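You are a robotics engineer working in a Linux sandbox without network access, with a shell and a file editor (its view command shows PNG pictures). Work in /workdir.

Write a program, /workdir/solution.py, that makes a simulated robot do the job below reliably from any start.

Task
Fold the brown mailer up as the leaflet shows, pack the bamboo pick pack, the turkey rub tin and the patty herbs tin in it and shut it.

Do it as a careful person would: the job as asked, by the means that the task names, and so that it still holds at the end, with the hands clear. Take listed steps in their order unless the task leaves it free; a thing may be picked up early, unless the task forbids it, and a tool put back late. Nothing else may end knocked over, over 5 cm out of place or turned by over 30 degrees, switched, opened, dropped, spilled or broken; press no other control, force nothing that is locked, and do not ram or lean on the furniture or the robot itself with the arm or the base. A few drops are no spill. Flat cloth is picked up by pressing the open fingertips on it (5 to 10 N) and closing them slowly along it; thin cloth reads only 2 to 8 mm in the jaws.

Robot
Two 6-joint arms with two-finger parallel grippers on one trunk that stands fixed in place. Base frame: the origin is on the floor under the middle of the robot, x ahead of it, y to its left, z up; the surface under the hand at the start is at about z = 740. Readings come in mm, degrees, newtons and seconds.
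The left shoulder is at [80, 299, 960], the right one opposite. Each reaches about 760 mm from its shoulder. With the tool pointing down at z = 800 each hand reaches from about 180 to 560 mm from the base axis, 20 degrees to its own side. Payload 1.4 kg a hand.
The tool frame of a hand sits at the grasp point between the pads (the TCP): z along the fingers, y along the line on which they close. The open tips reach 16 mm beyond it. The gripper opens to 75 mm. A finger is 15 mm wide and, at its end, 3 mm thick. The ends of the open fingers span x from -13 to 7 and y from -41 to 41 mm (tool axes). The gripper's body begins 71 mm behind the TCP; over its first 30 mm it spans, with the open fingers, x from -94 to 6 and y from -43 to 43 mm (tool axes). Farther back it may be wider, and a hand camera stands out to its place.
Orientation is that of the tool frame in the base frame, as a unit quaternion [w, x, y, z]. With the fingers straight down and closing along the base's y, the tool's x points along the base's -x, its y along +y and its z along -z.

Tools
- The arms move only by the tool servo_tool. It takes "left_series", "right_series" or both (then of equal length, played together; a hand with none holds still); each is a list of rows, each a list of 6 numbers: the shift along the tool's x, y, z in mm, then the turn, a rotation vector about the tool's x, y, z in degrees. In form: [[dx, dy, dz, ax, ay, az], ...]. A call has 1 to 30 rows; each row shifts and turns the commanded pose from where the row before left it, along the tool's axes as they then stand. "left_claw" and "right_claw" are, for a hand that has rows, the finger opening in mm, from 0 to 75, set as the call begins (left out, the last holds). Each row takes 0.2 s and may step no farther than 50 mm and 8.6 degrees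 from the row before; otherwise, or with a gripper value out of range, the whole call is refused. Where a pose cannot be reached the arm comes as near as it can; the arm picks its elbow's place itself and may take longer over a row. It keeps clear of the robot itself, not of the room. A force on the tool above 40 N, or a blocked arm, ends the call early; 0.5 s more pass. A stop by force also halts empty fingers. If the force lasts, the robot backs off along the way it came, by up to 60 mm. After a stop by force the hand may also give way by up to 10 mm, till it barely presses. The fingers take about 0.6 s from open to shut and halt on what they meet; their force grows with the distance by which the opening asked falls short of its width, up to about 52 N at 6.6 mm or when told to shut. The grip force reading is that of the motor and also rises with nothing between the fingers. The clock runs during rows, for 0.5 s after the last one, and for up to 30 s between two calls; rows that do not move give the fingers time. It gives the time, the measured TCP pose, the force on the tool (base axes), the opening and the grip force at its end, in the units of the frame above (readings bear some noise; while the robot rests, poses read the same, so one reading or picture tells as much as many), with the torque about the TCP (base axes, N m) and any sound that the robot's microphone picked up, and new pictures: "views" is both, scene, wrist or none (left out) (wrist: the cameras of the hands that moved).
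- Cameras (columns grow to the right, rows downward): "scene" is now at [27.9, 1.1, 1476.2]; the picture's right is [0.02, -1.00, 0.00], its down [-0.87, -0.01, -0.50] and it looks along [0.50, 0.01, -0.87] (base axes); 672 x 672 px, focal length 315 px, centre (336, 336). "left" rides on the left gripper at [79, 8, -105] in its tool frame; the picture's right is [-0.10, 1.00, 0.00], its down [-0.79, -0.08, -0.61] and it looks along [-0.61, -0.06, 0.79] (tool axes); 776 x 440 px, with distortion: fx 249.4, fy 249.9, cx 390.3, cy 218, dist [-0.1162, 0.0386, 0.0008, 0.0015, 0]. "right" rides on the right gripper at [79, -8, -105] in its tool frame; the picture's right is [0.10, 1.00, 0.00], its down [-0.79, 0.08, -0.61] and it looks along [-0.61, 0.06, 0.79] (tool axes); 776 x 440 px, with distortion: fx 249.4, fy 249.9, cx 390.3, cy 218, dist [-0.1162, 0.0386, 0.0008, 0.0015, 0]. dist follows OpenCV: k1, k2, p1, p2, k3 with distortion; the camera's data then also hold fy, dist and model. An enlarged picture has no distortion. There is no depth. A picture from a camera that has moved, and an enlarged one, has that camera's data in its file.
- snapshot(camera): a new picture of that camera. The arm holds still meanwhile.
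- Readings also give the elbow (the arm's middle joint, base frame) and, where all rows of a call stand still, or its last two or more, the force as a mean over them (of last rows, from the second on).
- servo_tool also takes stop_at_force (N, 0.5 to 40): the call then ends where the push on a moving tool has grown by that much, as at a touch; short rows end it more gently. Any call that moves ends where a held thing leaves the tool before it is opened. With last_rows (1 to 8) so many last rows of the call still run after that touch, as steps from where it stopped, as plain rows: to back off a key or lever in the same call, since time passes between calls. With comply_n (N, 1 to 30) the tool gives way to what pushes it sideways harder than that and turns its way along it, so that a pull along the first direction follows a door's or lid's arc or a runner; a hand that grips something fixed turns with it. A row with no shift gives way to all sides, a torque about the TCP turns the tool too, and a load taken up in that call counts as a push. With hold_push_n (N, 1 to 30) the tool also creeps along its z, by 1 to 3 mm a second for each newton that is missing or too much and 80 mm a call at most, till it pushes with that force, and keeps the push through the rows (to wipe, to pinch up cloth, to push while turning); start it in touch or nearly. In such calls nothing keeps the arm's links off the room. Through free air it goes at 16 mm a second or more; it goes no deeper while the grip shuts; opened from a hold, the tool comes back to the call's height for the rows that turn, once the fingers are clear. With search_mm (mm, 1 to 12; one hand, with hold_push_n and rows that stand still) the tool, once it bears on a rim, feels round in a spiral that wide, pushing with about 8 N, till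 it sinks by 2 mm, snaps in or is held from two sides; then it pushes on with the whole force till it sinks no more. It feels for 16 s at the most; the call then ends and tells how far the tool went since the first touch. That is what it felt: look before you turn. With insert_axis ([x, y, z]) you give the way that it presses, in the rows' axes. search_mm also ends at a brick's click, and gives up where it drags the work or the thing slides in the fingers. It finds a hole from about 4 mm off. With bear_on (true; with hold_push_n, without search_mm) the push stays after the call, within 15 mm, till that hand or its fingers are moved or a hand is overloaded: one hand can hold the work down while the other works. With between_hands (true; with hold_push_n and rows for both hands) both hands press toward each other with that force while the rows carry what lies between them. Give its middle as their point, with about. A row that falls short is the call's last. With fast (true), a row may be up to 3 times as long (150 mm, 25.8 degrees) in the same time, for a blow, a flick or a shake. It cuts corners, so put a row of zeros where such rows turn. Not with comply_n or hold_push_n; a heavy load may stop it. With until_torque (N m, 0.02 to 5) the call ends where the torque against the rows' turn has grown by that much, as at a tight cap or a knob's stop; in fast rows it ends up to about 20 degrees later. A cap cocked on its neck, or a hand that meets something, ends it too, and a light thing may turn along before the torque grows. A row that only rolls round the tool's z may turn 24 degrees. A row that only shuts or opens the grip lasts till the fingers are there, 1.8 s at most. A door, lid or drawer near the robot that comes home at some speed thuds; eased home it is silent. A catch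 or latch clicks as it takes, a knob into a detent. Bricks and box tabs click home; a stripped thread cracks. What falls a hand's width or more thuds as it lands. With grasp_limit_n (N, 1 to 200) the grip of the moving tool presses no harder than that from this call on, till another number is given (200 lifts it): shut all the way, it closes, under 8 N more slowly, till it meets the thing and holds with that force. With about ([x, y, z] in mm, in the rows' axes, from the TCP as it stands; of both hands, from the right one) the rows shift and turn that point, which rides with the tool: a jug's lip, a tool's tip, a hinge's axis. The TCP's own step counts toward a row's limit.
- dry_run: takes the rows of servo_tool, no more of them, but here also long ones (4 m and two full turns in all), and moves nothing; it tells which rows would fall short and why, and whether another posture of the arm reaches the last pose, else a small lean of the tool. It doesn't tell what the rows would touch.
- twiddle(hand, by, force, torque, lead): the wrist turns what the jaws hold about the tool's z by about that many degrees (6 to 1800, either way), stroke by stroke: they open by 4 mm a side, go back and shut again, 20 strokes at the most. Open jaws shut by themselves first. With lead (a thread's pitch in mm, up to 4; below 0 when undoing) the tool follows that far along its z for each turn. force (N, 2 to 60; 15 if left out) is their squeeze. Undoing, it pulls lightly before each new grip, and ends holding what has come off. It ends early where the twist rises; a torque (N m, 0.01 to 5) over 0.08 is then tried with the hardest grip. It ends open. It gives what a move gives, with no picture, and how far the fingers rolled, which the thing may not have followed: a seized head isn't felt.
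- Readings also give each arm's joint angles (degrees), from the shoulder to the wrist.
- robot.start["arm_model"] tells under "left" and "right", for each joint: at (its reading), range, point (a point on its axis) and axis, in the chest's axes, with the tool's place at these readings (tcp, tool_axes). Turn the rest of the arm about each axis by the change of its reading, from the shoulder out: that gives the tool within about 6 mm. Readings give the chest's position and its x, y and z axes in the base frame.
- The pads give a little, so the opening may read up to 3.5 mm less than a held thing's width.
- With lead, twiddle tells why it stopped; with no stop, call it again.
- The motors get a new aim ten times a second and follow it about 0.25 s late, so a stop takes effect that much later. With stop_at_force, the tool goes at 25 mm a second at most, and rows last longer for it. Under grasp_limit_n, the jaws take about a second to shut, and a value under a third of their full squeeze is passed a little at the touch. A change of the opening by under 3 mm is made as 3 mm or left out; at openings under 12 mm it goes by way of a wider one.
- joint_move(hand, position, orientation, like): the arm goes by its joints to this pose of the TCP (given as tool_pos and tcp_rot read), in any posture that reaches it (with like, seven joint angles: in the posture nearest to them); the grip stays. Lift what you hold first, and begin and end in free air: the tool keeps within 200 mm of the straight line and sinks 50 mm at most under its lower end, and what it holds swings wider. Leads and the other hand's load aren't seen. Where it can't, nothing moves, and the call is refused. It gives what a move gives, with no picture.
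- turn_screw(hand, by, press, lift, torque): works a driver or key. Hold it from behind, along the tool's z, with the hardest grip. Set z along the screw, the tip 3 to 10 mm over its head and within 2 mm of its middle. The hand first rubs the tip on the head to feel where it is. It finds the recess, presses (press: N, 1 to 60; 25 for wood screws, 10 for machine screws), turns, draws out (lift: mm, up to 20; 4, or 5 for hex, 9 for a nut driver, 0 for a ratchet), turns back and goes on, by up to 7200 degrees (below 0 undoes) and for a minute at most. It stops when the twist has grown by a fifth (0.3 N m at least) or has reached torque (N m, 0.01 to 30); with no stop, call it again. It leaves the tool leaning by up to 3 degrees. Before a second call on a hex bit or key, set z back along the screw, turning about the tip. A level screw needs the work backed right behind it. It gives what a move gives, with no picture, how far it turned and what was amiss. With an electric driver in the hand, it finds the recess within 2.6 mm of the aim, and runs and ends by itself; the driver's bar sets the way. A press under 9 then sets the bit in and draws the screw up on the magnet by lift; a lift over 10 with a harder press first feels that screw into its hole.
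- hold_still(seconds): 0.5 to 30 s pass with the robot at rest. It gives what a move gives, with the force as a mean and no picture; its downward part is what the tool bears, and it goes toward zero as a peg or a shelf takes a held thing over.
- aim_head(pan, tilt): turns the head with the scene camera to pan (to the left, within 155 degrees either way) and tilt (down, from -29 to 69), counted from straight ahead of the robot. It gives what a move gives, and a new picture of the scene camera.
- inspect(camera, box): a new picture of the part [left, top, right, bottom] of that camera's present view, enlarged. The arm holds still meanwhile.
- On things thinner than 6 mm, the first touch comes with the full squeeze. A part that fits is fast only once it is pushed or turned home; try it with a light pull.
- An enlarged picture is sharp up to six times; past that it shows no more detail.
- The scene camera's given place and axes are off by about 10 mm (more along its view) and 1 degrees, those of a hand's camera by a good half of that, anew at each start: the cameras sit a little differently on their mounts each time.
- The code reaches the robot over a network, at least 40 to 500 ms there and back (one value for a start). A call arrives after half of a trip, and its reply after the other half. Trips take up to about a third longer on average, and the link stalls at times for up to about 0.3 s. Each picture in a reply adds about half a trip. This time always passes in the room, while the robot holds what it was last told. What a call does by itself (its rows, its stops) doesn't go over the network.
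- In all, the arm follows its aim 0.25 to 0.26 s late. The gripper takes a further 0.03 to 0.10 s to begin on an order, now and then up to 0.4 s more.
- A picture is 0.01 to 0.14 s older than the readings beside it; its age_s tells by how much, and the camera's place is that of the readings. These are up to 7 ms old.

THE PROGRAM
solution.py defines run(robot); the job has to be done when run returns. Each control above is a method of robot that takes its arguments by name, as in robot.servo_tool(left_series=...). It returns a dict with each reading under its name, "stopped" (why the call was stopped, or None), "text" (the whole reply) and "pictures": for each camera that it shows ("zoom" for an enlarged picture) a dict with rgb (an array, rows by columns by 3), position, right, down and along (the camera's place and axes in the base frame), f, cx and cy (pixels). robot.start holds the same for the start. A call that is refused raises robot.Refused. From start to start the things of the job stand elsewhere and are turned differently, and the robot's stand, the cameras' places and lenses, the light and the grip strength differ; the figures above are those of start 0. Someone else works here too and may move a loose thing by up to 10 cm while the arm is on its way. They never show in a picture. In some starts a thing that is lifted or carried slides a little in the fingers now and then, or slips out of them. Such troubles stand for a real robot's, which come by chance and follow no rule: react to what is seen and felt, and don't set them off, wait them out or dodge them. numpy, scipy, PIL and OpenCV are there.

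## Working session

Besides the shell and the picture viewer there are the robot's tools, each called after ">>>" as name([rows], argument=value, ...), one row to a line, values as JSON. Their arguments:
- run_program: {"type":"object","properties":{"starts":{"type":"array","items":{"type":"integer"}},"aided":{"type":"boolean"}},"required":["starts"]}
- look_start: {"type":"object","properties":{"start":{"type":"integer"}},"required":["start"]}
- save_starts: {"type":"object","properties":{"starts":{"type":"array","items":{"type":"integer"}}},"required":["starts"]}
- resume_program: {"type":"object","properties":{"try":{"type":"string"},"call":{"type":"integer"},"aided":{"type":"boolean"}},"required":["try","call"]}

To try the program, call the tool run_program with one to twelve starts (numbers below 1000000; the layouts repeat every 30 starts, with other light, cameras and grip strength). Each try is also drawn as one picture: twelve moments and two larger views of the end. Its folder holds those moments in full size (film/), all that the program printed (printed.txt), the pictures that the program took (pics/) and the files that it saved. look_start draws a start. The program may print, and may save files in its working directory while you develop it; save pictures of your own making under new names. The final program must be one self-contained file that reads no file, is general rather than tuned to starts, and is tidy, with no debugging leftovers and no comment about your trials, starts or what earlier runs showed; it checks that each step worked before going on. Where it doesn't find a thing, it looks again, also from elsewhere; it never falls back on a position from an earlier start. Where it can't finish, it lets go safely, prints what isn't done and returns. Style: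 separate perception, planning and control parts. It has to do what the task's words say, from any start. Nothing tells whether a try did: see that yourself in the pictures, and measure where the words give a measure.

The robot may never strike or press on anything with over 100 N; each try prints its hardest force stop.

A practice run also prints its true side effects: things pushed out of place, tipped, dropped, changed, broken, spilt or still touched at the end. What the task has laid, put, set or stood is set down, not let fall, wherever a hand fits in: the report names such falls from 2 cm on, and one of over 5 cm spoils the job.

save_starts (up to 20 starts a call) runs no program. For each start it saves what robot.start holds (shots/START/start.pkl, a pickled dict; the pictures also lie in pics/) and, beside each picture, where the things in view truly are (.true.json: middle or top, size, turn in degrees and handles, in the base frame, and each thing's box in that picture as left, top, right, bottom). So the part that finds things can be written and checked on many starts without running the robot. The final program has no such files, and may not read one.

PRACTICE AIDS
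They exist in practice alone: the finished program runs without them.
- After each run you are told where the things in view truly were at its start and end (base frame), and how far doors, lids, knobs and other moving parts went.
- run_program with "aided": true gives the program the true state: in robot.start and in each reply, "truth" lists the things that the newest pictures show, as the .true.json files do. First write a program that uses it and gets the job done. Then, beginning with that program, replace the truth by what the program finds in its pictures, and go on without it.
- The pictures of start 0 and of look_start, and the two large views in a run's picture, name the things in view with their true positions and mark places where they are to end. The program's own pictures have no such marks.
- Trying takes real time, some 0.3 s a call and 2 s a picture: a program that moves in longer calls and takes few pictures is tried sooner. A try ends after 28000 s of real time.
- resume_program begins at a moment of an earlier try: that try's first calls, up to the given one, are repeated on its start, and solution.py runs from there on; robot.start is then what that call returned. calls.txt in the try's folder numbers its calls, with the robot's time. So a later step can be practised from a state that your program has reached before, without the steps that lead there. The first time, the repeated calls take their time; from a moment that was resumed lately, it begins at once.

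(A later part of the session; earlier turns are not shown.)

```bash
cd /workdir; cut -c1-170 runs/037_start14/log.txt | grep -v " box "
```

```text
   T 90 [424.7   1.4] -86.7 z 741.0 tilt 0 
90  r goal [18.3 19.   6.4] at [21.5 15.7 -1.8] push [  0.5  -0.1 -17.2] w 0.0 t=146 real=6
CHECKPOINT held call 90
TRY 6
  touch [-0.3 -1.6  1.1] [-0.1  0.5 -0.4]
  engaged [ 3.2 -0.4  2.5] [ 0.3  6.1 -0.4]
  goal 4 a=4 true=4 short=0.3 side=0.1 [-0.1  6.   1.4] [424.7   1.4]
  goal 8 a=8 true=7 short=0.9 side=0.3 [-0.1  6.3  2.6] [424.7   1.4]
  goal 12 a=38 true=-0 short=23.5 side=-8.4 [0.1 2.5 2.5] [424.7   1.4]
   T 104 [424.7   1.4] -86.7 z 741.0 tilt 0 
TRY 8
  touch [-0.4 -1.6  0.2] [ 0.   0.8 -0.5]
  engaged [ 3.8 -0.1  1.4] [ 0.3  8.2 -0.6]
  goal 4 a=3 true=2 short=0.6 side=0.3 [-0.   7.8  1.9] [424.7   1.4]
  goal 8 a=8 true=7 short=0.9 side=0.6 [0.2 8.3 2. ] [424.7   1.4]
  goal 12 a=11 true=0 short=1.3 side=0.8 [0.1 8.3 3.3] [425.7   0.8]
  goal 18 a=89 true=0 short=16.6 side=-18.1 [-0.3  0.1  0.8] [425.7   0.6]
   T 121 [425.7   0.6] -87.3 z 741.0 tilt 0 
```

```bash
cd /workdir; wc -l src/*.py dev/*.py tools/*.py; ls runs | tail -5
```

```text
   17 src/00_head.py
  102 src/10_geometry.py
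   93 src/20_mailer.py
  100 src/22_arm.py
   83 src/30_camera.py
  158 src/32_blank.py
   34 src/40_plan.py
  178 src/50_control.py
   42 src/60_job.py
   54 dev/card0.py
  805 dev/core.py
   23 dev/exp_back.py
  140 dev/harness.py
   30 dev/kin.py
   45 dev/lib0.py
   80 dev/vis.py
    3 tools/build.py
   34 tools/mock.py
   15 tools/mont.py
 2036 total
033_start14
034_start14
035_start14
036_start14
037_start14
```

```bash
cd /workdir; cat src/00_head.py src/10_geometry.py src/20_mailer.py src/22_arm.py
```

```text
"""Folds a roll-end mailer from its flat blank, packs three things into it and shuts it.

Lengths are in mm, angles in degrees, forces in N.  Poses are 4 x 4 matrices.
"""
import cv2
import numpy as np
from scipy.ndimage import map_coordinates
from scipy.spatial.transform import Rotation

TABLE_Z = 740.0
HANDS = ("left", "right")


class Trouble(Exception):
    """A step did not work and can't be repaired where it was noticed."""


# ======================================================================================
# Geometry
# ======================================================================================

def unit(v):
    v = np.asarray(v, float)
    return v / np.linalg.norm(v)


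def cos(degrees):
    return np.cos(np.radians(degrees))


def sin(degrees):
    return np.sin(np.radians(degrees))


def wrap(degrees):
    return (degrees + 180.0) % 360.0 - 180.0


def turn(vector):
    """Rotation matrix of a rotation vector in degrees."""
    return cv2.Rodrigues(np.radians(np.asarray(vector, float)))[0]


def turn_vector(matrix):
    return np.degrees(Rotation.from_matrix(matrix[:3, :3]).as_rotvec())


def rot_x(angle):
    return turn([angle, 0, 0])


def rot_y(angle):
    return turn([0, angle, 0])


def rot_z(angle):
    return turn([0, 0, angle])


def pose(position=(0, 0, 0), rotation=np.eye(3)):
    matrix = np.eye(4)
    matrix[:3, :3] = rotation
    matrix[:3, 3] = position
    return matrix


def twist(six):
    return pose(six[:3], turn(six[3:]))


def about(point, rotation):
    """The pose that turns things about a point."""
    return pose(point - rotation @ point, rotation)


def inverse(matrix):
    return pose(-matrix[:3, :3].T @ matrix[:3, 3], matrix[:3, :3].T)


def carry(matrix, points):
    return np.asarray(points, float) @ matrix[:3, :3].T + matrix[:3, 3]


def shifted(matrix, shift):
    return pose(matrix[:3, 3] + shift, matrix[:3, :3])


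def difference(a, b):
    """Shift and turn (base axes) that lead from pose b to pose a."""
    return np.r_[a[:3, 3] - b[:3, 3], turn_vector(a[:3, :3] @ b[:3, :3].T)]


def blend(a, b, share):
    step = difference(b, a) * share
    return pose(a[:3, 3] + step[:3], turn(step[3:]) @ a[:3, :3])


def yaw_of(matrix):
    return np.degrees(np.arctan2(matrix[1, 0], matrix[0, 0]))


def on_table(x, y, yaw):
    return pose([x, y, TABLE_Z], rot_z(yaw))


def minimise(misses, values, rounds, outliers=None, nudge=1e-3):
    """Gauss-Newton on a vector of misses; the first `outliers` of them count less once they pass 1."""
    values = np.array(values, float)
    for _ in range(rounds):
        miss = misses(values)
        slopes = np.stack([(misses(values + nudge * axis) - miss) / nudge for axis in np.eye(len(values))], 1)
        weight = np.ones(len(miss))
        if outliers:
            weight[:outliers] = 1 / (1 + miss[:outliers] ** 2)
        weighted = slopes.T * weight
        values -= np.linalg.solve(weighted @ slopes + 1e-9 * np.eye(len(values)), weighted @ miss)
    return values


# ======================================================================================
# Models: the mailer
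#
# Mailer frame: origin under the middle of its floor, x to its right, y to its lid, z up.
# Panels are named by kind, with "+" or "-" for the side of x on which they lie.
# ======================================================================================

CARD = 3.0
HALF_DEPTH = 56.4
HALF_LENGTH = 98.2
WALL = 63.0
EAR_X = 95.0
WING_X = 87.0
LID = 109.5


class Panel:
    """A flat piece of the blank.  Its outline runs anticlockwise; cut edges are the free ones."""

    def __init__(self, parent, pivot, axis, outline, joined):
        self.parent = parent
        self.pivot = np.array([*pivot, CARD / 2])
        self.axis = np.array([*axis, 0.0])
        self.outline = np.array(outline, float)
        self.joined = set(joined)

    def mirrored(self, flip_x):
        """The same panel on the other side of the y axis (flip_x) or of the x axis."""
        flip = np.array([-1, 1] if flip_x else [1, -1])
        count = len(self.outline)
        return Panel(self.parent, self.pivot[:2] * flip, -self.axis[:2] * flip, (self.outline * flip)[::-1],
                     [(count - 2 - edge) % count for edge in self.joined])


def _both_halves(half):
    return half + [(-x, y) for x, y in half[::-1]]


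def _build_panels():
    notch = [(4, -109.2), (8.5, -112.5), (11, -119.4)]
    corner = [(83, 264), (81.3, 272.6), (76.4, 280), (69, 284.8), (60.5, 286.5)]
    panels = {
        "floor": Panel(None, (0, 0), (1, 0), _both_halves([(98.2, -56.4), (98.2, 56.4)]), range(4)),
        "front": Panel("floor", (0, -56.4), (-1, 0), _both_halves(notch + [(96, -119.4), (96, -56.4)]), [3, 4, 5]),
        "back": Panel("floor", (0, 56.4), (1, 0), _both_halves([(96, 56.4), (96, 119.5)]), range(4)),
        "lid": Panel("back", (0, 119.5), (1, 0), _both_halves([(88.3, 119.5), (88.3, 229)]), range(4)),
        "tuck": Panel("lid", (0, 229), (1, 0), _both_halves([(83, 229)] + corner), [11]),
    }
    back_ear = Panel("back", (95, 0), (0, -1),
                     [(95, 59.3), (144.5, 59.3), (148.3, 63), (148.3, 101), (123, 115.3), (95, 117.4)], [5])
    front_ear = back_ear.mirrored(flip_x=False)
    front_ear.parent = "front"
    right_side = {
        "back_ear": back_ear,
        "front_ear": front_ear,
        "outer": Panel("floor", (98.2, 0), (0, -1), [(98.2, -58), (162.2, -58), (162.2, 58), (98.2, 58)], [1, 3]),
        "rim": Panel("outer+", (161.2, 0), (0, -1), [(161.2, -53.6), (168, -53.6), (168, 53.6), (161.2, 53.6)], [1, 3]),
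        "inner": Panel("rim+", (168, 0), (0, -1), [(168, -53.6), (230.2, -51.3), (230.2, 51.3), (168, 53.6)], [3]),
        "wing": Panel("lid", (87, 0), (0, -1),
                      [(87, 122), (97, 123.3), (110, 129.8), (122, 140.5), (133, 154.2), (141.8, 168), (141.8, 203.8),
                       (87, 223.3)], [7]),
    }
    for name, panel in right_side.items():
        panels[name + "+"] = panel
        panels[name + "-"] = panel.mirrored(flip_x=True)
        panels[name + "-"].parent = panel.parent.replace("+", "-")
    return panels


PANELS = _build_panels()
SIDES = {1: "+", -1: "-"}


class Mailer:
    """Where the mailer is and how far each crease is folded."""

    def __init__(self, place, angles=None):
        self.place = place
        self.angles = {name: 0.0 for name in PANELS if name != "floor"}
        self.angles.update(angles or {})

    def changed(self, place=None, **angles):
        return Mailer(self.place if place is None else place, {**self.angles, **angles})

    def frames(self):
        """For each panel, the pose that takes its points from the flat blank to the base frame."""
        frames = {"floor": self.place}
        for name, panel in PANELS.items():
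            if panel.parent:
                frames[name] = frames[panel.parent] @ about(panel.pivot, turn(panel.axis * self.angles[name]))
        return frames


# ======================================================================================
# Models: the arms
# ======================================================================================

JOINTS = [0, 1, 3, 4, 5, 6]
TIP = np.array([0.0, 0.0, 16.0])
POINTING_DOWN = np.diag([-1.0, 1.0, -1.0])
JOINT_STIFFNESS = np.array([80.0, 80.0, 80.0, 10.0, 10.0, 10.0])
FRICTION_LEAD = np.array([0.12, 0.26, 0.17, 0.11, 0.15, 0.14])


def read_pose(reply, hand):
    w, x, y, z = reply[hand + "_tcp_rot"]
    return pose(reply[hand + "_tool_pos"], Rotation.from_quat([x, y, z, w]).as_matrix())


def read_joints(reply, hand):
    return np.array(reply[hand + "_joint angles"], float)[JOINTS]


class ArmModel:
    """Kinematics of one arm: as its motors read it, and as it truly stands.

    The true pose adds joint offsets, sag under the arm's weight and a shift of its foot.
    These, with the seat of the hand camera, are the `errors` that the calibration finds.
    """

    SPREAD = np.r_[[2, 2.5, 2.5, 5, 3, 3], [0.15, 0.25, 1.0, 1.0], [3, 3, 3, 0.5, 0.5, 0.5], [5, 5, 5, 0.6, 0.6, 0.6]]

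    def __init__(self, description, chest, camera_seat):
        self.zero = np.array(description["at"], float)[JOINTS]
        self.limits = np.array(description["range"], float)[JOINTS]
        self.points = np.array(description["point"], float)[JOINTS] + chest
        self.axes = np.array([unit(description["axis"][joint]) for joint in JOINTS])
        self.tool = pose(np.array(description["tcp"]) + chest,
                         Rotation.from_matrix(np.array(description["tool_axes"]).T).as_matrix())
        self.camera_seat = camera_seat
        self.errors = np.zeros(len(self.SPREAD))

    def chain(self, joints):
        """Tool pose, and a point and the axis of each joint, at these readings."""
        rotation, shift = np.eye(3), np.zeros(3)
        points, axes = np.empty((6, 3)), np.empty((6, 3))
        for i in range(6):
            points[i], axes[i] = rotation @ self.points[i] + shift, rotation @ self.axes[i]
            rotation = rotation @ turn(self.axes[i] * (joints[i] - self.zero[i]))
            shift = points[i] - rotation @ self.points[i]
        return pose(shift, rotation) @ self.tool, points, axes

    def as_read(self, joints):
        return self.chain(joints)[0]

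    def jacobian(self, joints, point=(0, 0, 0)):
        tool, points, axes = self.chain(joints)
        return np.vstack([np.cross(axes, carry(tool, point) - points).T, axes.T])

    def weight_torques(self, joints):
        """Torques (N m) of the arm's own weight on joints 2 to 5."""
        tool, points, axes = self.chain(joints)
        centres = np.array([(points[1] + points[2]) / 2, (points[2] + points[3]) / 2, points[4], points[5],
                            carry(tool, [-35, 0, -95])])
        weights = np.array([1.3, 1.0, 0.45, 0.4, 0.7]) * 9.81e-3
        arms = [weights[i - 1:] @ (centres[i - 1:] - points[i]) for i in range(1, 5)]
        return np.array([axis[1] * arm[0] - axis[0] * arm[1] for axis, arm in zip(axes[1:5], arms)])

    def truly(self, joints, errors=None, torques=None):
        errors = self.errors if errors is None else errors
        bent = joints + errors[:6]
        bent[1:5] += errors[6:10] * (self.weight_torques(joints) if torques is None else torques)
        foot = pose(errors[10:13]) @ about(self.points[0], turn(errors[13:16]))
        return foot @ self.as_read(bent)

    def seat(self, errors=None):
        """Pose of the hand camera in the tool frame."""
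        return self.camera_seat @ twist((self.errors if errors is None else errors)[16:22])

    def solve(self, goal, joints, forward=None):
        """Joint readings near `joints` that bring the tool to the goal, or None."""
        forward = forward or self.truly
        joints = np.array(joints, float)
        scale = np.array([1, 1, 1, 200, 200, 200.0])
        for _ in range(40):
            miss = difference(goal, forward(joints))
            miss = np.r_[miss[:3], np.radians(miss[3:])] * scale
            if np.linalg.norm(miss) < 0.05:
                return joints
            jacobian = self.jacobian(joints) * scale[:, None]
            step = np.degrees(np.linalg.solve(jacobian.T @ jacobian + 25 * np.eye(6), jacobian.T @ miss))
            joints += step * min(1.0, 20 / np.abs(step).max())
        return None

    def margin(self, joints):
        """How far the joint nearest to its limit is from it."""
        return min((joints - self.limits[:, 0]).min(), (self.limits[:, 1] - joints).min())

    def yield_to(self, joints, force, point):
        """How far the soft joints' aim must lead them for a point of the tool to push with this force."""
        return np.degrees(self.jacobian(joints, point)[:3].T @ np.asarray(force, float) / 1000 / JOINT_STIFFNESS)
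```

```bash
cd /workdir; cat src/40_plan.py src/50_control.py src/60_job.py; cat dev/harness.py
```

```text
# ======================================================================================
# Planning: hand poses
# ======================================================================================

def hand_turn(heading, lean, roll=0.0):
    """Fingers leaning from straight down toward a heading.  At roll 0 the camera trails, at 90 it is on their right."""
    return rot_z(heading) @ rot_y(-lean) @ rot_z(roll) @ POINTING_DOWN


def tool_at(place, rotation, point=TIP):
    """The tool pose that puts a point of the tool at this place."""
    return pose(np.asarray(place, float) - rotation @ np.asarray(point, float), rotation)


def outward(hand):
    return 1 if hand == "left" else -1


def parked(hand):
    return tool_at([270, outward(hand) * 400, 950], hand_turn(0, 0))


def calibration_poses(hand, place):
    """Varied poses from which the hand camera sees much of the blank."""
    side = outward(hand)
    middle = carry(place, [0, 40, 0])
    middle[0] = np.clip(middle[0], 400, 480)
    settings = [(-30, 70, 110, 20, 10, 10), (-20, 60, 80, 45, 40, -60), (40, -20, 100, 45, 20, 50),
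                (0, 100, 80, 80, 35, 85), (-60, -30, 90, 20, 25, -75), (50, 40, 120, 10, 35, 0),
                (-10, -50, 80, 60, 10, -20)]
    return [tool_at(middle + [dx, side * dy, height], hand_turn(-side * heading, lean, side * roll))
            for dx, dy, height, heading, lean, roll in settings]


# ======================================================================================
# Control
# ======================================================================================

class Aim:
    """A true tool pose to go to, and the force with which a point of the tool is to push there."""

    def __init__(self, tool, force=(0, 0, 0), point=TIP):
        self.tool, self.force, self.point = tool, np.array(force, float), np.array(point, float)


class Rig:
    """The robot: moves the hands to true poses and takes pictures."""

    def __init__(self, robot):
        self.robot = robot
        self.reply = start = robot.start
        self.arms, self.sent, self.goal, self.joints, self.trim, self.leads = {}, {}, {}, {}, {}, {}
        for hand in HANDS:
            seat = inverse(read_pose(start, hand)) @ camera_pose(start["pictures"][hand])
            self.arms[hand] = ArmModel(start["arm_model"][hand], np.array(start["chest position"]), seat)
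            self._start_from_reading(hand)
        self.scene_seat = np.eye(4)

    # -- readings --

    def read_joints(self, hand):
        arm, rounded = self.arms[hand], read_joints(self.reply, hand)
        exact = arm.solve(read_pose(self.reply, hand), rounded, arm.as_read)
        return rounded if exact is None else exact

    def tool(self, hand):
        return self.arms[hand].truly(self.read_joints(hand))

    def point(self, hand, point=TIP):
        return carry(self.tool(hand), point)

    def opening(self, hand):
        return self.reply[hand + "_grip_width"]

    def force(self, hand):
        return np.array(self.reply[hand + "_ft_force"])

    def push(self, hand, point=TIP):
        """The force with which a point of the tool pushes, from how far the soft joints trail their aims."""
        joints = self.read_joints(hand)
        per_newton = np.stack([self.arms[hand].yield_to(joints, axis, point) for axis in np.eye(3)], 1)
        return np.linalg.lstsq(per_newton, self.leads[hand][0] - joints, rcond=None)[0]

    def view(self, camera, box=None):
        if box is None:
            picture = self.robot.snapshot(camera=camera)["pictures"][camera]
        else:
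            picture = self.robot.inspect(camera=camera, box=[int(value) for value in box])["pictures"]["zoom"]
        return self.view_of(picture, camera)

    def view_of(self, picture, camera):
        if camera == "scene":
            return View(picture, camera_pose(picture) @ self.scene_seat, camera)
        return View(picture, self.tool(camera) @ self.arms[camera].seat(), camera, self.read_joints(camera))

    # -- moves --

    def _start_from_reading(self, hand):
        self.sent[hand] = read_pose(self.reply, hand)
        self.joints[hand] = self.read_joints(hand)
        self.goal[hand] = Aim(self.tool(hand))
        self.trim[hand] = np.zeros(6)
        self.leads[hand] = self.joints[hand], np.zeros(6)

    def models_changed(self):
        for hand in HANDS:
            goal = self.goal[hand]
            self.goal[hand] = Aim(self.arms[hand].truly(self.joints[hand]), goal.force, goal.point)

    def _with_lead(self, hand, joints):
        """The pose to send for a joint aim: each joint is led a little, to get over its friction."""
        last, lead = self.leads[hand]
        lead = np.clip(lead + 0.5 * (joints - last), -FRICTION_LEAD, FRICTION_LEAD)
        self.leads[hand] = joints, lead
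        return self.arms[hand].as_read(joints + lead)

    def _rows(self, aims):
        """Rows that take each hand through its list of joint aims; steps that are too long are split."""
        rows = {hand: [] for hand in aims}
        for index in range(max(len(series) for series in aims.values())):
            starts = dict(self.sent)
            ends = {hand: self._with_lead(hand, series[min(index, len(series) - 1)]) for hand, series in aims.items()}
            steps = np.array([difference(ends[hand], starts[hand]) for hand in aims])
            count = int(max(np.linalg.norm(steps[:, :3], axis=1).max() / 49,
                            np.linalg.norm(steps[:, 3:], axis=1).max() / 8.5)) + 1
            for hand in aims:
                for share in np.arange(1, count + 1) / count:
                    target = blend(starts[hand], ends[hand], share)
                    step = inverse(self.sent[hand]) @ target
                    rows[hand].append([float(value) for value in (*step[:3, 3], *turn_vector(step))])
                    self.sent[hand] = target
        return rows

    def _play(self, aims, claws=None, **options):
        """Sends the hands through their joint aims.  False if it was cut short."""
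        rows = self._rows(aims)
        options.update({hand + "_claw": float(claw) for hand, claw in (claws or {}).items()})
        for first in range(0, max(map(len, rows.values())), 30):
            self.reply = self.robot.servo_tool(**options, **{hand + "_series": rows[hand][first:first + 30] for hand in rows})
            if self.reply["stopped"] or any("out of reach" in key for key in self.reply):
                self.reply = self.robot.hold_still(seconds=0.5)
                for hand in aims:
                    self._start_from_reading(hand)
                return False
        return True

    def _joint_aim(self, hand, joints, aim):
        return joints + self.arms[hand].yield_to(joints, aim.force, aim.point) + self.trim[hand]

    def _row_count(self, hand, a, b, speed):
        step = difference(b.tool, a.tool)
        travel = np.linalg.norm(carry(b.tool, b.point) - carry(a.tool, b.point)) + 3 * np.linalg.norm(b.force - a.force)
        return int(np.ceil(max(travel / (0.2 * speed), np.linalg.norm(step[:3]) / 40, np.linalg.norm(step[3:]) / 7, 1)))

    def follow(self, paths, speed=120, claws=None, wait=0, **options):
        """Moves hands along straight lines through their aims; several hands pass theirs at the same time."""
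        paths = {hand: [aim if isinstance(aim, Aim) else Aim(aim) for aim in path] for hand, path in paths.items()}
        series = {hand: [] for hand in paths}
        last = {hand: self.goal[hand] for hand in paths}
        joints = {hand: self.joints[hand] for hand in paths}
        for index in range(max(len(path) for path in paths.values())):
            ends = {hand: path[min(index, len(path) - 1)] for hand, path in paths.items()}
            count = max(self._row_count(hand, last[hand], ends[hand], speed) for hand in paths)
            for hand, end in ends.items():
                centre = pose(end.point)
                for share in np.arange(1, count + 1) / count:
                    tool = blend(last[hand].tool @ centre, end.tool @ centre, share) @ inverse(centre)
                    joints[hand] = self.arms[hand].solve(tool, joints[hand])
                    if joints[hand] is None or self.arms[hand].margin(joints[hand]) < 0:
                        raise Trouble(f"the {hand} hand can't reach {np.round(tool[:3, 3])}")
                    force = last[hand].force + share * (end.force - last[hand].force)
                    series[hand].append(self._joint_aim(hand, joints[hand], Aim(tool, force, end.point)))
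            last = ends
        self.goal.update(last)
        self.joints.update(joints)
        return self._play({hand: rows + rows[-1:] * wait for hand, rows in series.items()}, claws, **options)

    def line(self, hand, *aims, claw=None, **options):
        return self.follow({hand: aims}, claws=None if claw is None else {hand: claw}, **options)

    def swing(self, goals, claws=None):
        """Moves hands through free air by their joints."""
        series = {}
        for hand, goal in goals.items():
            arm, start = self.arms[hand], self.joints[hand]
            end = arm.solve(goal, ready_joints(hand))
            if end is None or arm.margin(end) < 0:
                raise Trouble(f"the {hand} hand can't reach {np.round(goal[:3, 3])}")
            probes = [arm.as_read(start + share * (end - start)) for share in np.linspace(0, 1, 11)]
            steps = np.array([difference(b, a) for a, b in zip(probes, probes[1:])])
            count = int(np.ceil(10 * max(np.linalg.norm(steps[:, :3], axis=1).max() / 40,
                                         np.linalg.norm(steps[:, 3:], axis=1).max() / 7.5, 0.1)))
            series[hand] = [start + share * (end - start) for share in np.arange(1, count + 1) / count]
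            self.goal[hand], self.joints[hand], self.trim[hand] = Aim(goal), end, np.zeros(6)
        return self._play(series, claws)

    def settle(self, *hands, within=1.0, tries=3):
        """Trims away what friction has left between free hands and their goals."""
        for _ in range(tries):
            off = [hand for hand in hands
                   if np.linalg.norm(carry(self.tool(hand), TIP) - carry(self.goal[hand].tool, TIP)) > within]
            if not off:
                return
            for hand in off:
                self.trim[hand] += np.clip(0.7 * (self.joints[hand] - self.read_joints(hand)), -1.5, 1.5)
            self.follow({hand: [self.goal[hand]] for hand in off})


def ready_joints(hand):
    return np.array([20.0, 25.0, 105.0, 30.0, 90.0, 0.0])


# ======================================================================================
# The job
# ======================================================================================

def other(hand):
    return "right" if hand == "left" else "left"


class Job:
    def __init__(self, robot):
        self.rig = Rig(robot)
        self.calibration = Calibration(self.rig.arms)
        self.mailer = None

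    def park(self, *hands):
        self.rig.swing({hand: parked(hand) for hand in hands})

    def find_mailer(self):
        place = find_blank(self.rig.view("scene"))
        if place is None:
            raise Trouble("the flat mailer was not found")
        self.mailer = Mailer(place)

    def calibrate(self):
        rig = self.rig
        self.calibration.blank_lies_at(self.mailer.place)
        for hand in HANDS:
            for goal in calibration_poses(hand, self.mailer.place):
                try:
                    rig.swing({hand: goal}, claws={hand: 75})
                except Trouble:
                    continue
                view = rig.view(hand)
                self.calibration.add_fingertips(view, rig.opening(hand))
                sighting = fit_blank(view, self.mailer.place)
                if sighting is not None:
                    self.calibration.add_sighting(view, sighting)
            self.park(hand)
        self.mailer = Mailer(self.calibration.solve())
        rig.models_changed()


import sys, os, time, pickle, glob
import core
from core import *
np.set_printoptions(precision=1,suppress=True,linewidth=200)
MOCK=False
LOG=open('log.txt','a'); T0=time.time()
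def log(*a): print(*a,file=LOG,flush=True)
class Wrap:
    def __init__(s,robot,n=0): s.r=robot; s.n=n; s.start=robot.start; s.Refused=robot.Refused; s.last=robot.start; s.truth={}
    def __getattr__(s,k):
        def f(**kw):
            s.n+=1; r=getattr(s.r,k)(**kw); s.last=r
            for t in r.get('truth') or []: s.truth[t['name']]=t
            sh=[q for q in r if 'out of reach' in q]
            if sh or r.get('stopped'): log('  !!',s.n,k,r.get('stopped'),[(q[:5],str(r[q])[:150]) for q in sh])
            snd=[l for l in r['text'].split('\n') if 'sound' in l or 'click' in l or 'heard' in l]
            if snd: log('  sound',s.n,snd)
            return r
        return f
def truth(job,r=None):
    r=r or job.rig.robot.last; o=''
    for t in r.get('truth') or []:
        n=t['name']
        if n=='brown mailer': o=f"box {t['centre']} {t['yaw']:.0f} tilt {t['tilt']} "+o
        elif 'now' in t: o+=f"{''.join(w[0] for w in n.split()[2:])}={t['now']:.0f} " if abs(t['now'])>.5 else ''
    log('   T',job.rig.robot.n,o)
def status(job,h,tag='',point=TIP):
    rig=job.rig; I=inverse(job.mailer.place); p=carry(I,carry(rig.tool(h),point)); g=carry(I,carry(rig.goal[h].tool,point))
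    log(job.rig.robot.n,tag,h[0],'goal',g,'at',p,'push',I[:3,:3]@rig.push(h,point),'w',rig.opening(h),f"t={rig.reply['time']:.0f} real={time.time()-T0:.0f}")
def zoom(job,half=260,at=(0,40,30)):
    rig=job.rig; v=job.scene0; c=v.pixels(carry(job.mailer.place,at)); d=np.linalg.norm(carry(job.mailer.place,at)-v.camera[:3,3]); k=half*v.focal[0]/d
    w=rig.view('scene',[c[0]-k,c[1]-k,c[0]+k,c[1]+k]); truth(job); return w
def save(job,name):
    rb=job.rig.robot; job.rig.robot=None
    pickle.dump((rb.n,job),open(f'ck_{name}.pkl','wb')); job.rig.robot=rb; log('CHECKPOINT',name,'call',rb.n)
def load(robot,run,name):
    n,job=pickle.load(open(glob.glob(f'/workdir/runs/{run:03d}_*/ck_{name}.pkl')[0],'rb')); job.rig.robot=Wrap(robot,n)
    if not hasattr(job.rig,'leads'): job.rig.leads={h:(job.rig.joints[h],np.zeros(6)) for h in HANDS}
    return job
NAMES={'front wall':'front','back wall':'back','lid':'lid','tuck flap':'tuck'}
for a,b in (('front ear','front_ear'),('back ear','back_ear'),('outer wall','outer'),('wall top','rim'),('inner wall','inner'),('lid wing','wing')):
    NAMES['right '+a]=b+'+'; NAMES['left '+a]=b+'-'
def true_mailer(things,old=None):
    """Mailer in the true base frame from a truth list."""
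    ang={}; src=[];dst=[]
    for t in things:
        if 'now' in t: ang[NAMES[t['name'][13:]]]=t['now']
    m=[t for t in things if t['name']=='brown mailer']
    if m: place=on_table(*m[0]['centre'][:2],m[0]['yaw'])
    else: place=old.place
    ml=Mailer(place,{**(old.angles if old else {}),**ang})
    piv={'front':(0,-56.4),'back':(0,56.4),'outer+':(98.2,0),'outer-':(-98.2,0)}
    for t in things:
        n=NAMES.get(t['name'][13:])
        if n in piv: src.append(piv[n]); dst.append(t['pivot'][:2])
    if m: src.append((0,0)); dst.append(m[0]['centre'][:2])
    if len(src)>=3:
        f=lambda v:np.r_[(np.array(src)@rot_z(v[2])[:2,:2].T+v[:2]-dst).ravel(),wrap(v[2]-yaw_of(place))]
        ml.place=on_table(*minimise(f,[*place[:2,3],yaw_of(place)],3))
    return ml,ang
def fmt(a): return ' '.join(f'{k}={v:.0f}' for k,v in a.items() if abs(v)>.7)
def use_truth(job,views=('scene',),quiet=False):
    """Dev only: sets job.mailer from the truth (through the gauge job.gauge)."""
    if MOCK: return
    things={}
    for v in views:
        if v=='scene':
            c=job.scene0.pixels(carry(job.mailer.place,(0,40,30))); k=95
            job.rig.view('scene',[c[0]-k,c[1]-k,c[0]+k,c[1]+k])
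        else: job.rig.view(v)
        for t in job.rig.robot.last.get('truth') or []: things[t['name']]=t
    old=Mailer(inverse(job.gauge)@job.mailer.place,job.mailer.angles)
    ml,ang=true_mailer(list(things.values()),old); job.mailer=Mailer(job.gauge@ml.place,ml.angles); m=things.get('brown mailer',{})
    if not quiet: log('   T',job.rig.robot.n,job.mailer.place[:2,3],f'{yaw_of(job.mailer.place):.1f}','z',m.get('centre',[0,0,0])[2],'tilt',m.get('tilt'),fmt(ang))
def helpers(job):
    rig=job.rig
    P=lambda *p:carry(job.mailer.place,p)
    H=lambda *a:job.mailer.place[:3,:3]@hand_turn(*a)
    def see(h=None,c=TIP,views=None):
        use_truth(job,views or ((h,) if h else ('scene',)))
        if h: status(job,h,point=c)
    def hold(h,spot,turn_,N=18,claw=0,up=40):
        R=H(*turn_); rig.swing({h:tool_at(P(*spot,up),R)},claws={h:claw}); rig.line(h,tool_at(P(*spot,3+6*sin(turn_[1])-2),R),speed=60); rig.line(h,Aim(rig.tool(h),[0,0,-N]),speed=80); job.holder=h
    def lift(h,up=60):
        T=rig.tool(h); rig.line(h,T,shifted(T,[0,0,up])); job.holder=None
    return rig,P,H,see,hold,lift
def closeup(job,h,c,half=22):
    if MOCK: return
    rig=job.rig; a=rig.arms[h]; p=carry(inverse(a.seat()),c); u=p[:2]/p[2]*249.4+[390,218]
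    v=rig.view(h,[u[0]-half*1.4,u[1]-half,u[0]+half*1.4,u[1]+half]); im=v.raw.astype(float); im=np.clip((im/np.percentile(im,97))**.6*240,0,255).astype(np.uint8)
    cv2.imwrite(f'close_{rig.robot.n:03d}.png',im[...,::-1]); truth(job)
def quiet(f):
    import traceback
    def run(robot):
        try: f(robot)
        except Exception as e:
            log('EXC',[f'{os.path.basename(t.filename)}:{t.lineno}' for t in traceback.extract_tb(e.__traceback__)[1:]],repr(e))
            if MOCK: raise
    return run

class Flap:
    """name: crease; edge: flat point; inward: flat unit vector; R: hand rotation in the mailer frame."""
    def __init__(s,job,h,name,edge,inward,R,panel=None,w=30):
        s.job,s.h,s.name,s.w=job,h,name,w; s.inward=np.array([*inward,0.]); s.along=np.cross([0,0,1],s.inward); s.edge=np.array([*edge,1.]); s.R=R; s.panel=panel or name
        k=-np.sign(R[:,1]@s.inward); s.c=np.array([6 if R[2,0]<-.05 else (-6 if R[2,0]>.05 else 0),k*w/2,17]); s.r=(PANELS[name].pivot-s.edge)@s.inward
        s.ramp=np.degrees(np.arcsin(R[:,2]@s.inward/np.hypot(R[:,2]@s.inward,R[2,2])))
    def frame(s,a): return s.job.mailer.changed(**{s.name:a}).frames()[s.panel]
    def A(s,a,i=0,z=0,side=0,n=0,t=0,R=None):
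        F=s.frame(a); return Aim(tool_at(carry(F,s.edge+i*s.inward+[0,0,z]+side*s.along),s.job.mailer.place[:3,:3]@(s.R if R is None else R),s.c),F[:3,:3]@(n*s.inward+[0,0,t]),s.c)
    def where(s):
        p=carry(inverse(s.frame(0)),s.job.rig.point(s.h,s.c))-s.edge; return np.array([p@s.inward,p[2],p@s.along])
    def pry(s,n,ty,goal):
        job,h,A=s.job,s.h,s.A; rig=job.rig
        rig.swing({h:A(0,-8,30).tool},claws={h:s.w}); work(job,h,A(0,-8,6),speed=60); rig.settle(h,within=2)
        work(job,h,A(0,-7,-3),A(0,3,-3),speed=30); side=s.where()[2]
        work(job,h,A(0,3,0,side,n,-4),speed=40); w0=s.where(); log('  engaged',w0); a=0; t=0
        for i in range(9):
            work(job,h,A(a+10,w0[0],w0[1],s.where()[2],n,t+ty*min((a+10)/30,1)),speed=50)
            d=s.where()-w0; new=np.degrees(np.arctan2(d[1],s.r-d[0])); short=s.r-np.hypot(d[1],s.r-d[0])
            log(f'  a={new:.0f} short={short:.1f} t={t:.1f} side={d[2]:.1f}',job.mailer.place[:3,:3].T@rig.force(h))
            if short>10 and not MOCK: use_truth(job); raise Trouble('SLIP')
            t+=np.clip((a+10-new)*.08,-.5,.7); a=max(new,0)
            if a>=goal: break
        use_truth(job,(h,)); side=s.where()[2]
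        work(job,h,A(max(a-15,0),w0[0],0,side,n*.7),A(max(a-15,0),-14,0,side),speed=60); use_truth(job,(h,))
    def B(s,a,deep=10,back=0,t=0):
        phi=max(0,90-s.ramp-a); aim=s.A(a,deep*cos(phi),-1-deep*sin(phi),0,t*.3*sin(phi),t)
        aim.tool=shifted(aim.tool,-back*s.job.mailer.place[:3,:3]@s.inward); aim.tool[2,3]+=max(0,TABLE_Z+1-carry(aim.tool,s.c)[2]); return aim
    def push(s,ty,goal,steps=3,press=0):
        job,h,B=s.job,s.h,s.B; rig=job.rig; a0=job.mailer.angles[s.name]
        work(job,h,B(a0,back=22),B(a0,back=12),claw=s.w,speed=60); work(job,h,B(a0,back=-3),speed=40); status(job,h,'met',s.c)
        for g in np.array_split(np.linspace(a0,goal,int((goal-a0)/12)+2)[1:],steps):
            work(job,h,*[B(a,t=ty*min((a-a0)/40,1)) for a in g],speed=60); use_truth(job,(h,)); status(job,h,'',s.c)
        if press: work(job,h,B(goal,t=press),speed=60); use_truth(job,(h,)); status(job,h,'',s.c)
        end=goal*.45-5; work(job,h,*[B(a,t=ty*(a-end)/(goal-end)) for a in np.linspace(goal,end,7)[1:]],B(end,back=6),shifted(B(end,back=10).tool,[0,0,30]),speed=80); use_truth(job,(h,))

def work(job,h,*aims,claw=None,**k):
    rig=job.rig; aims=[a if isinstance(a,Aim) else Aim(a) for a in aims]; paths={h:aims}; o=getattr(job,'holder',None)
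    if o and o!=h: g=rig.goal[o]; paths[o]=[Aim(g.tool,[*(-.55*a.force[:2]),g.force[2]],g.point) for a in aims]
    if not rig.follow(paths,claws=None if claw is None else {h:claw},**k): raise Trouble('stopped')
```

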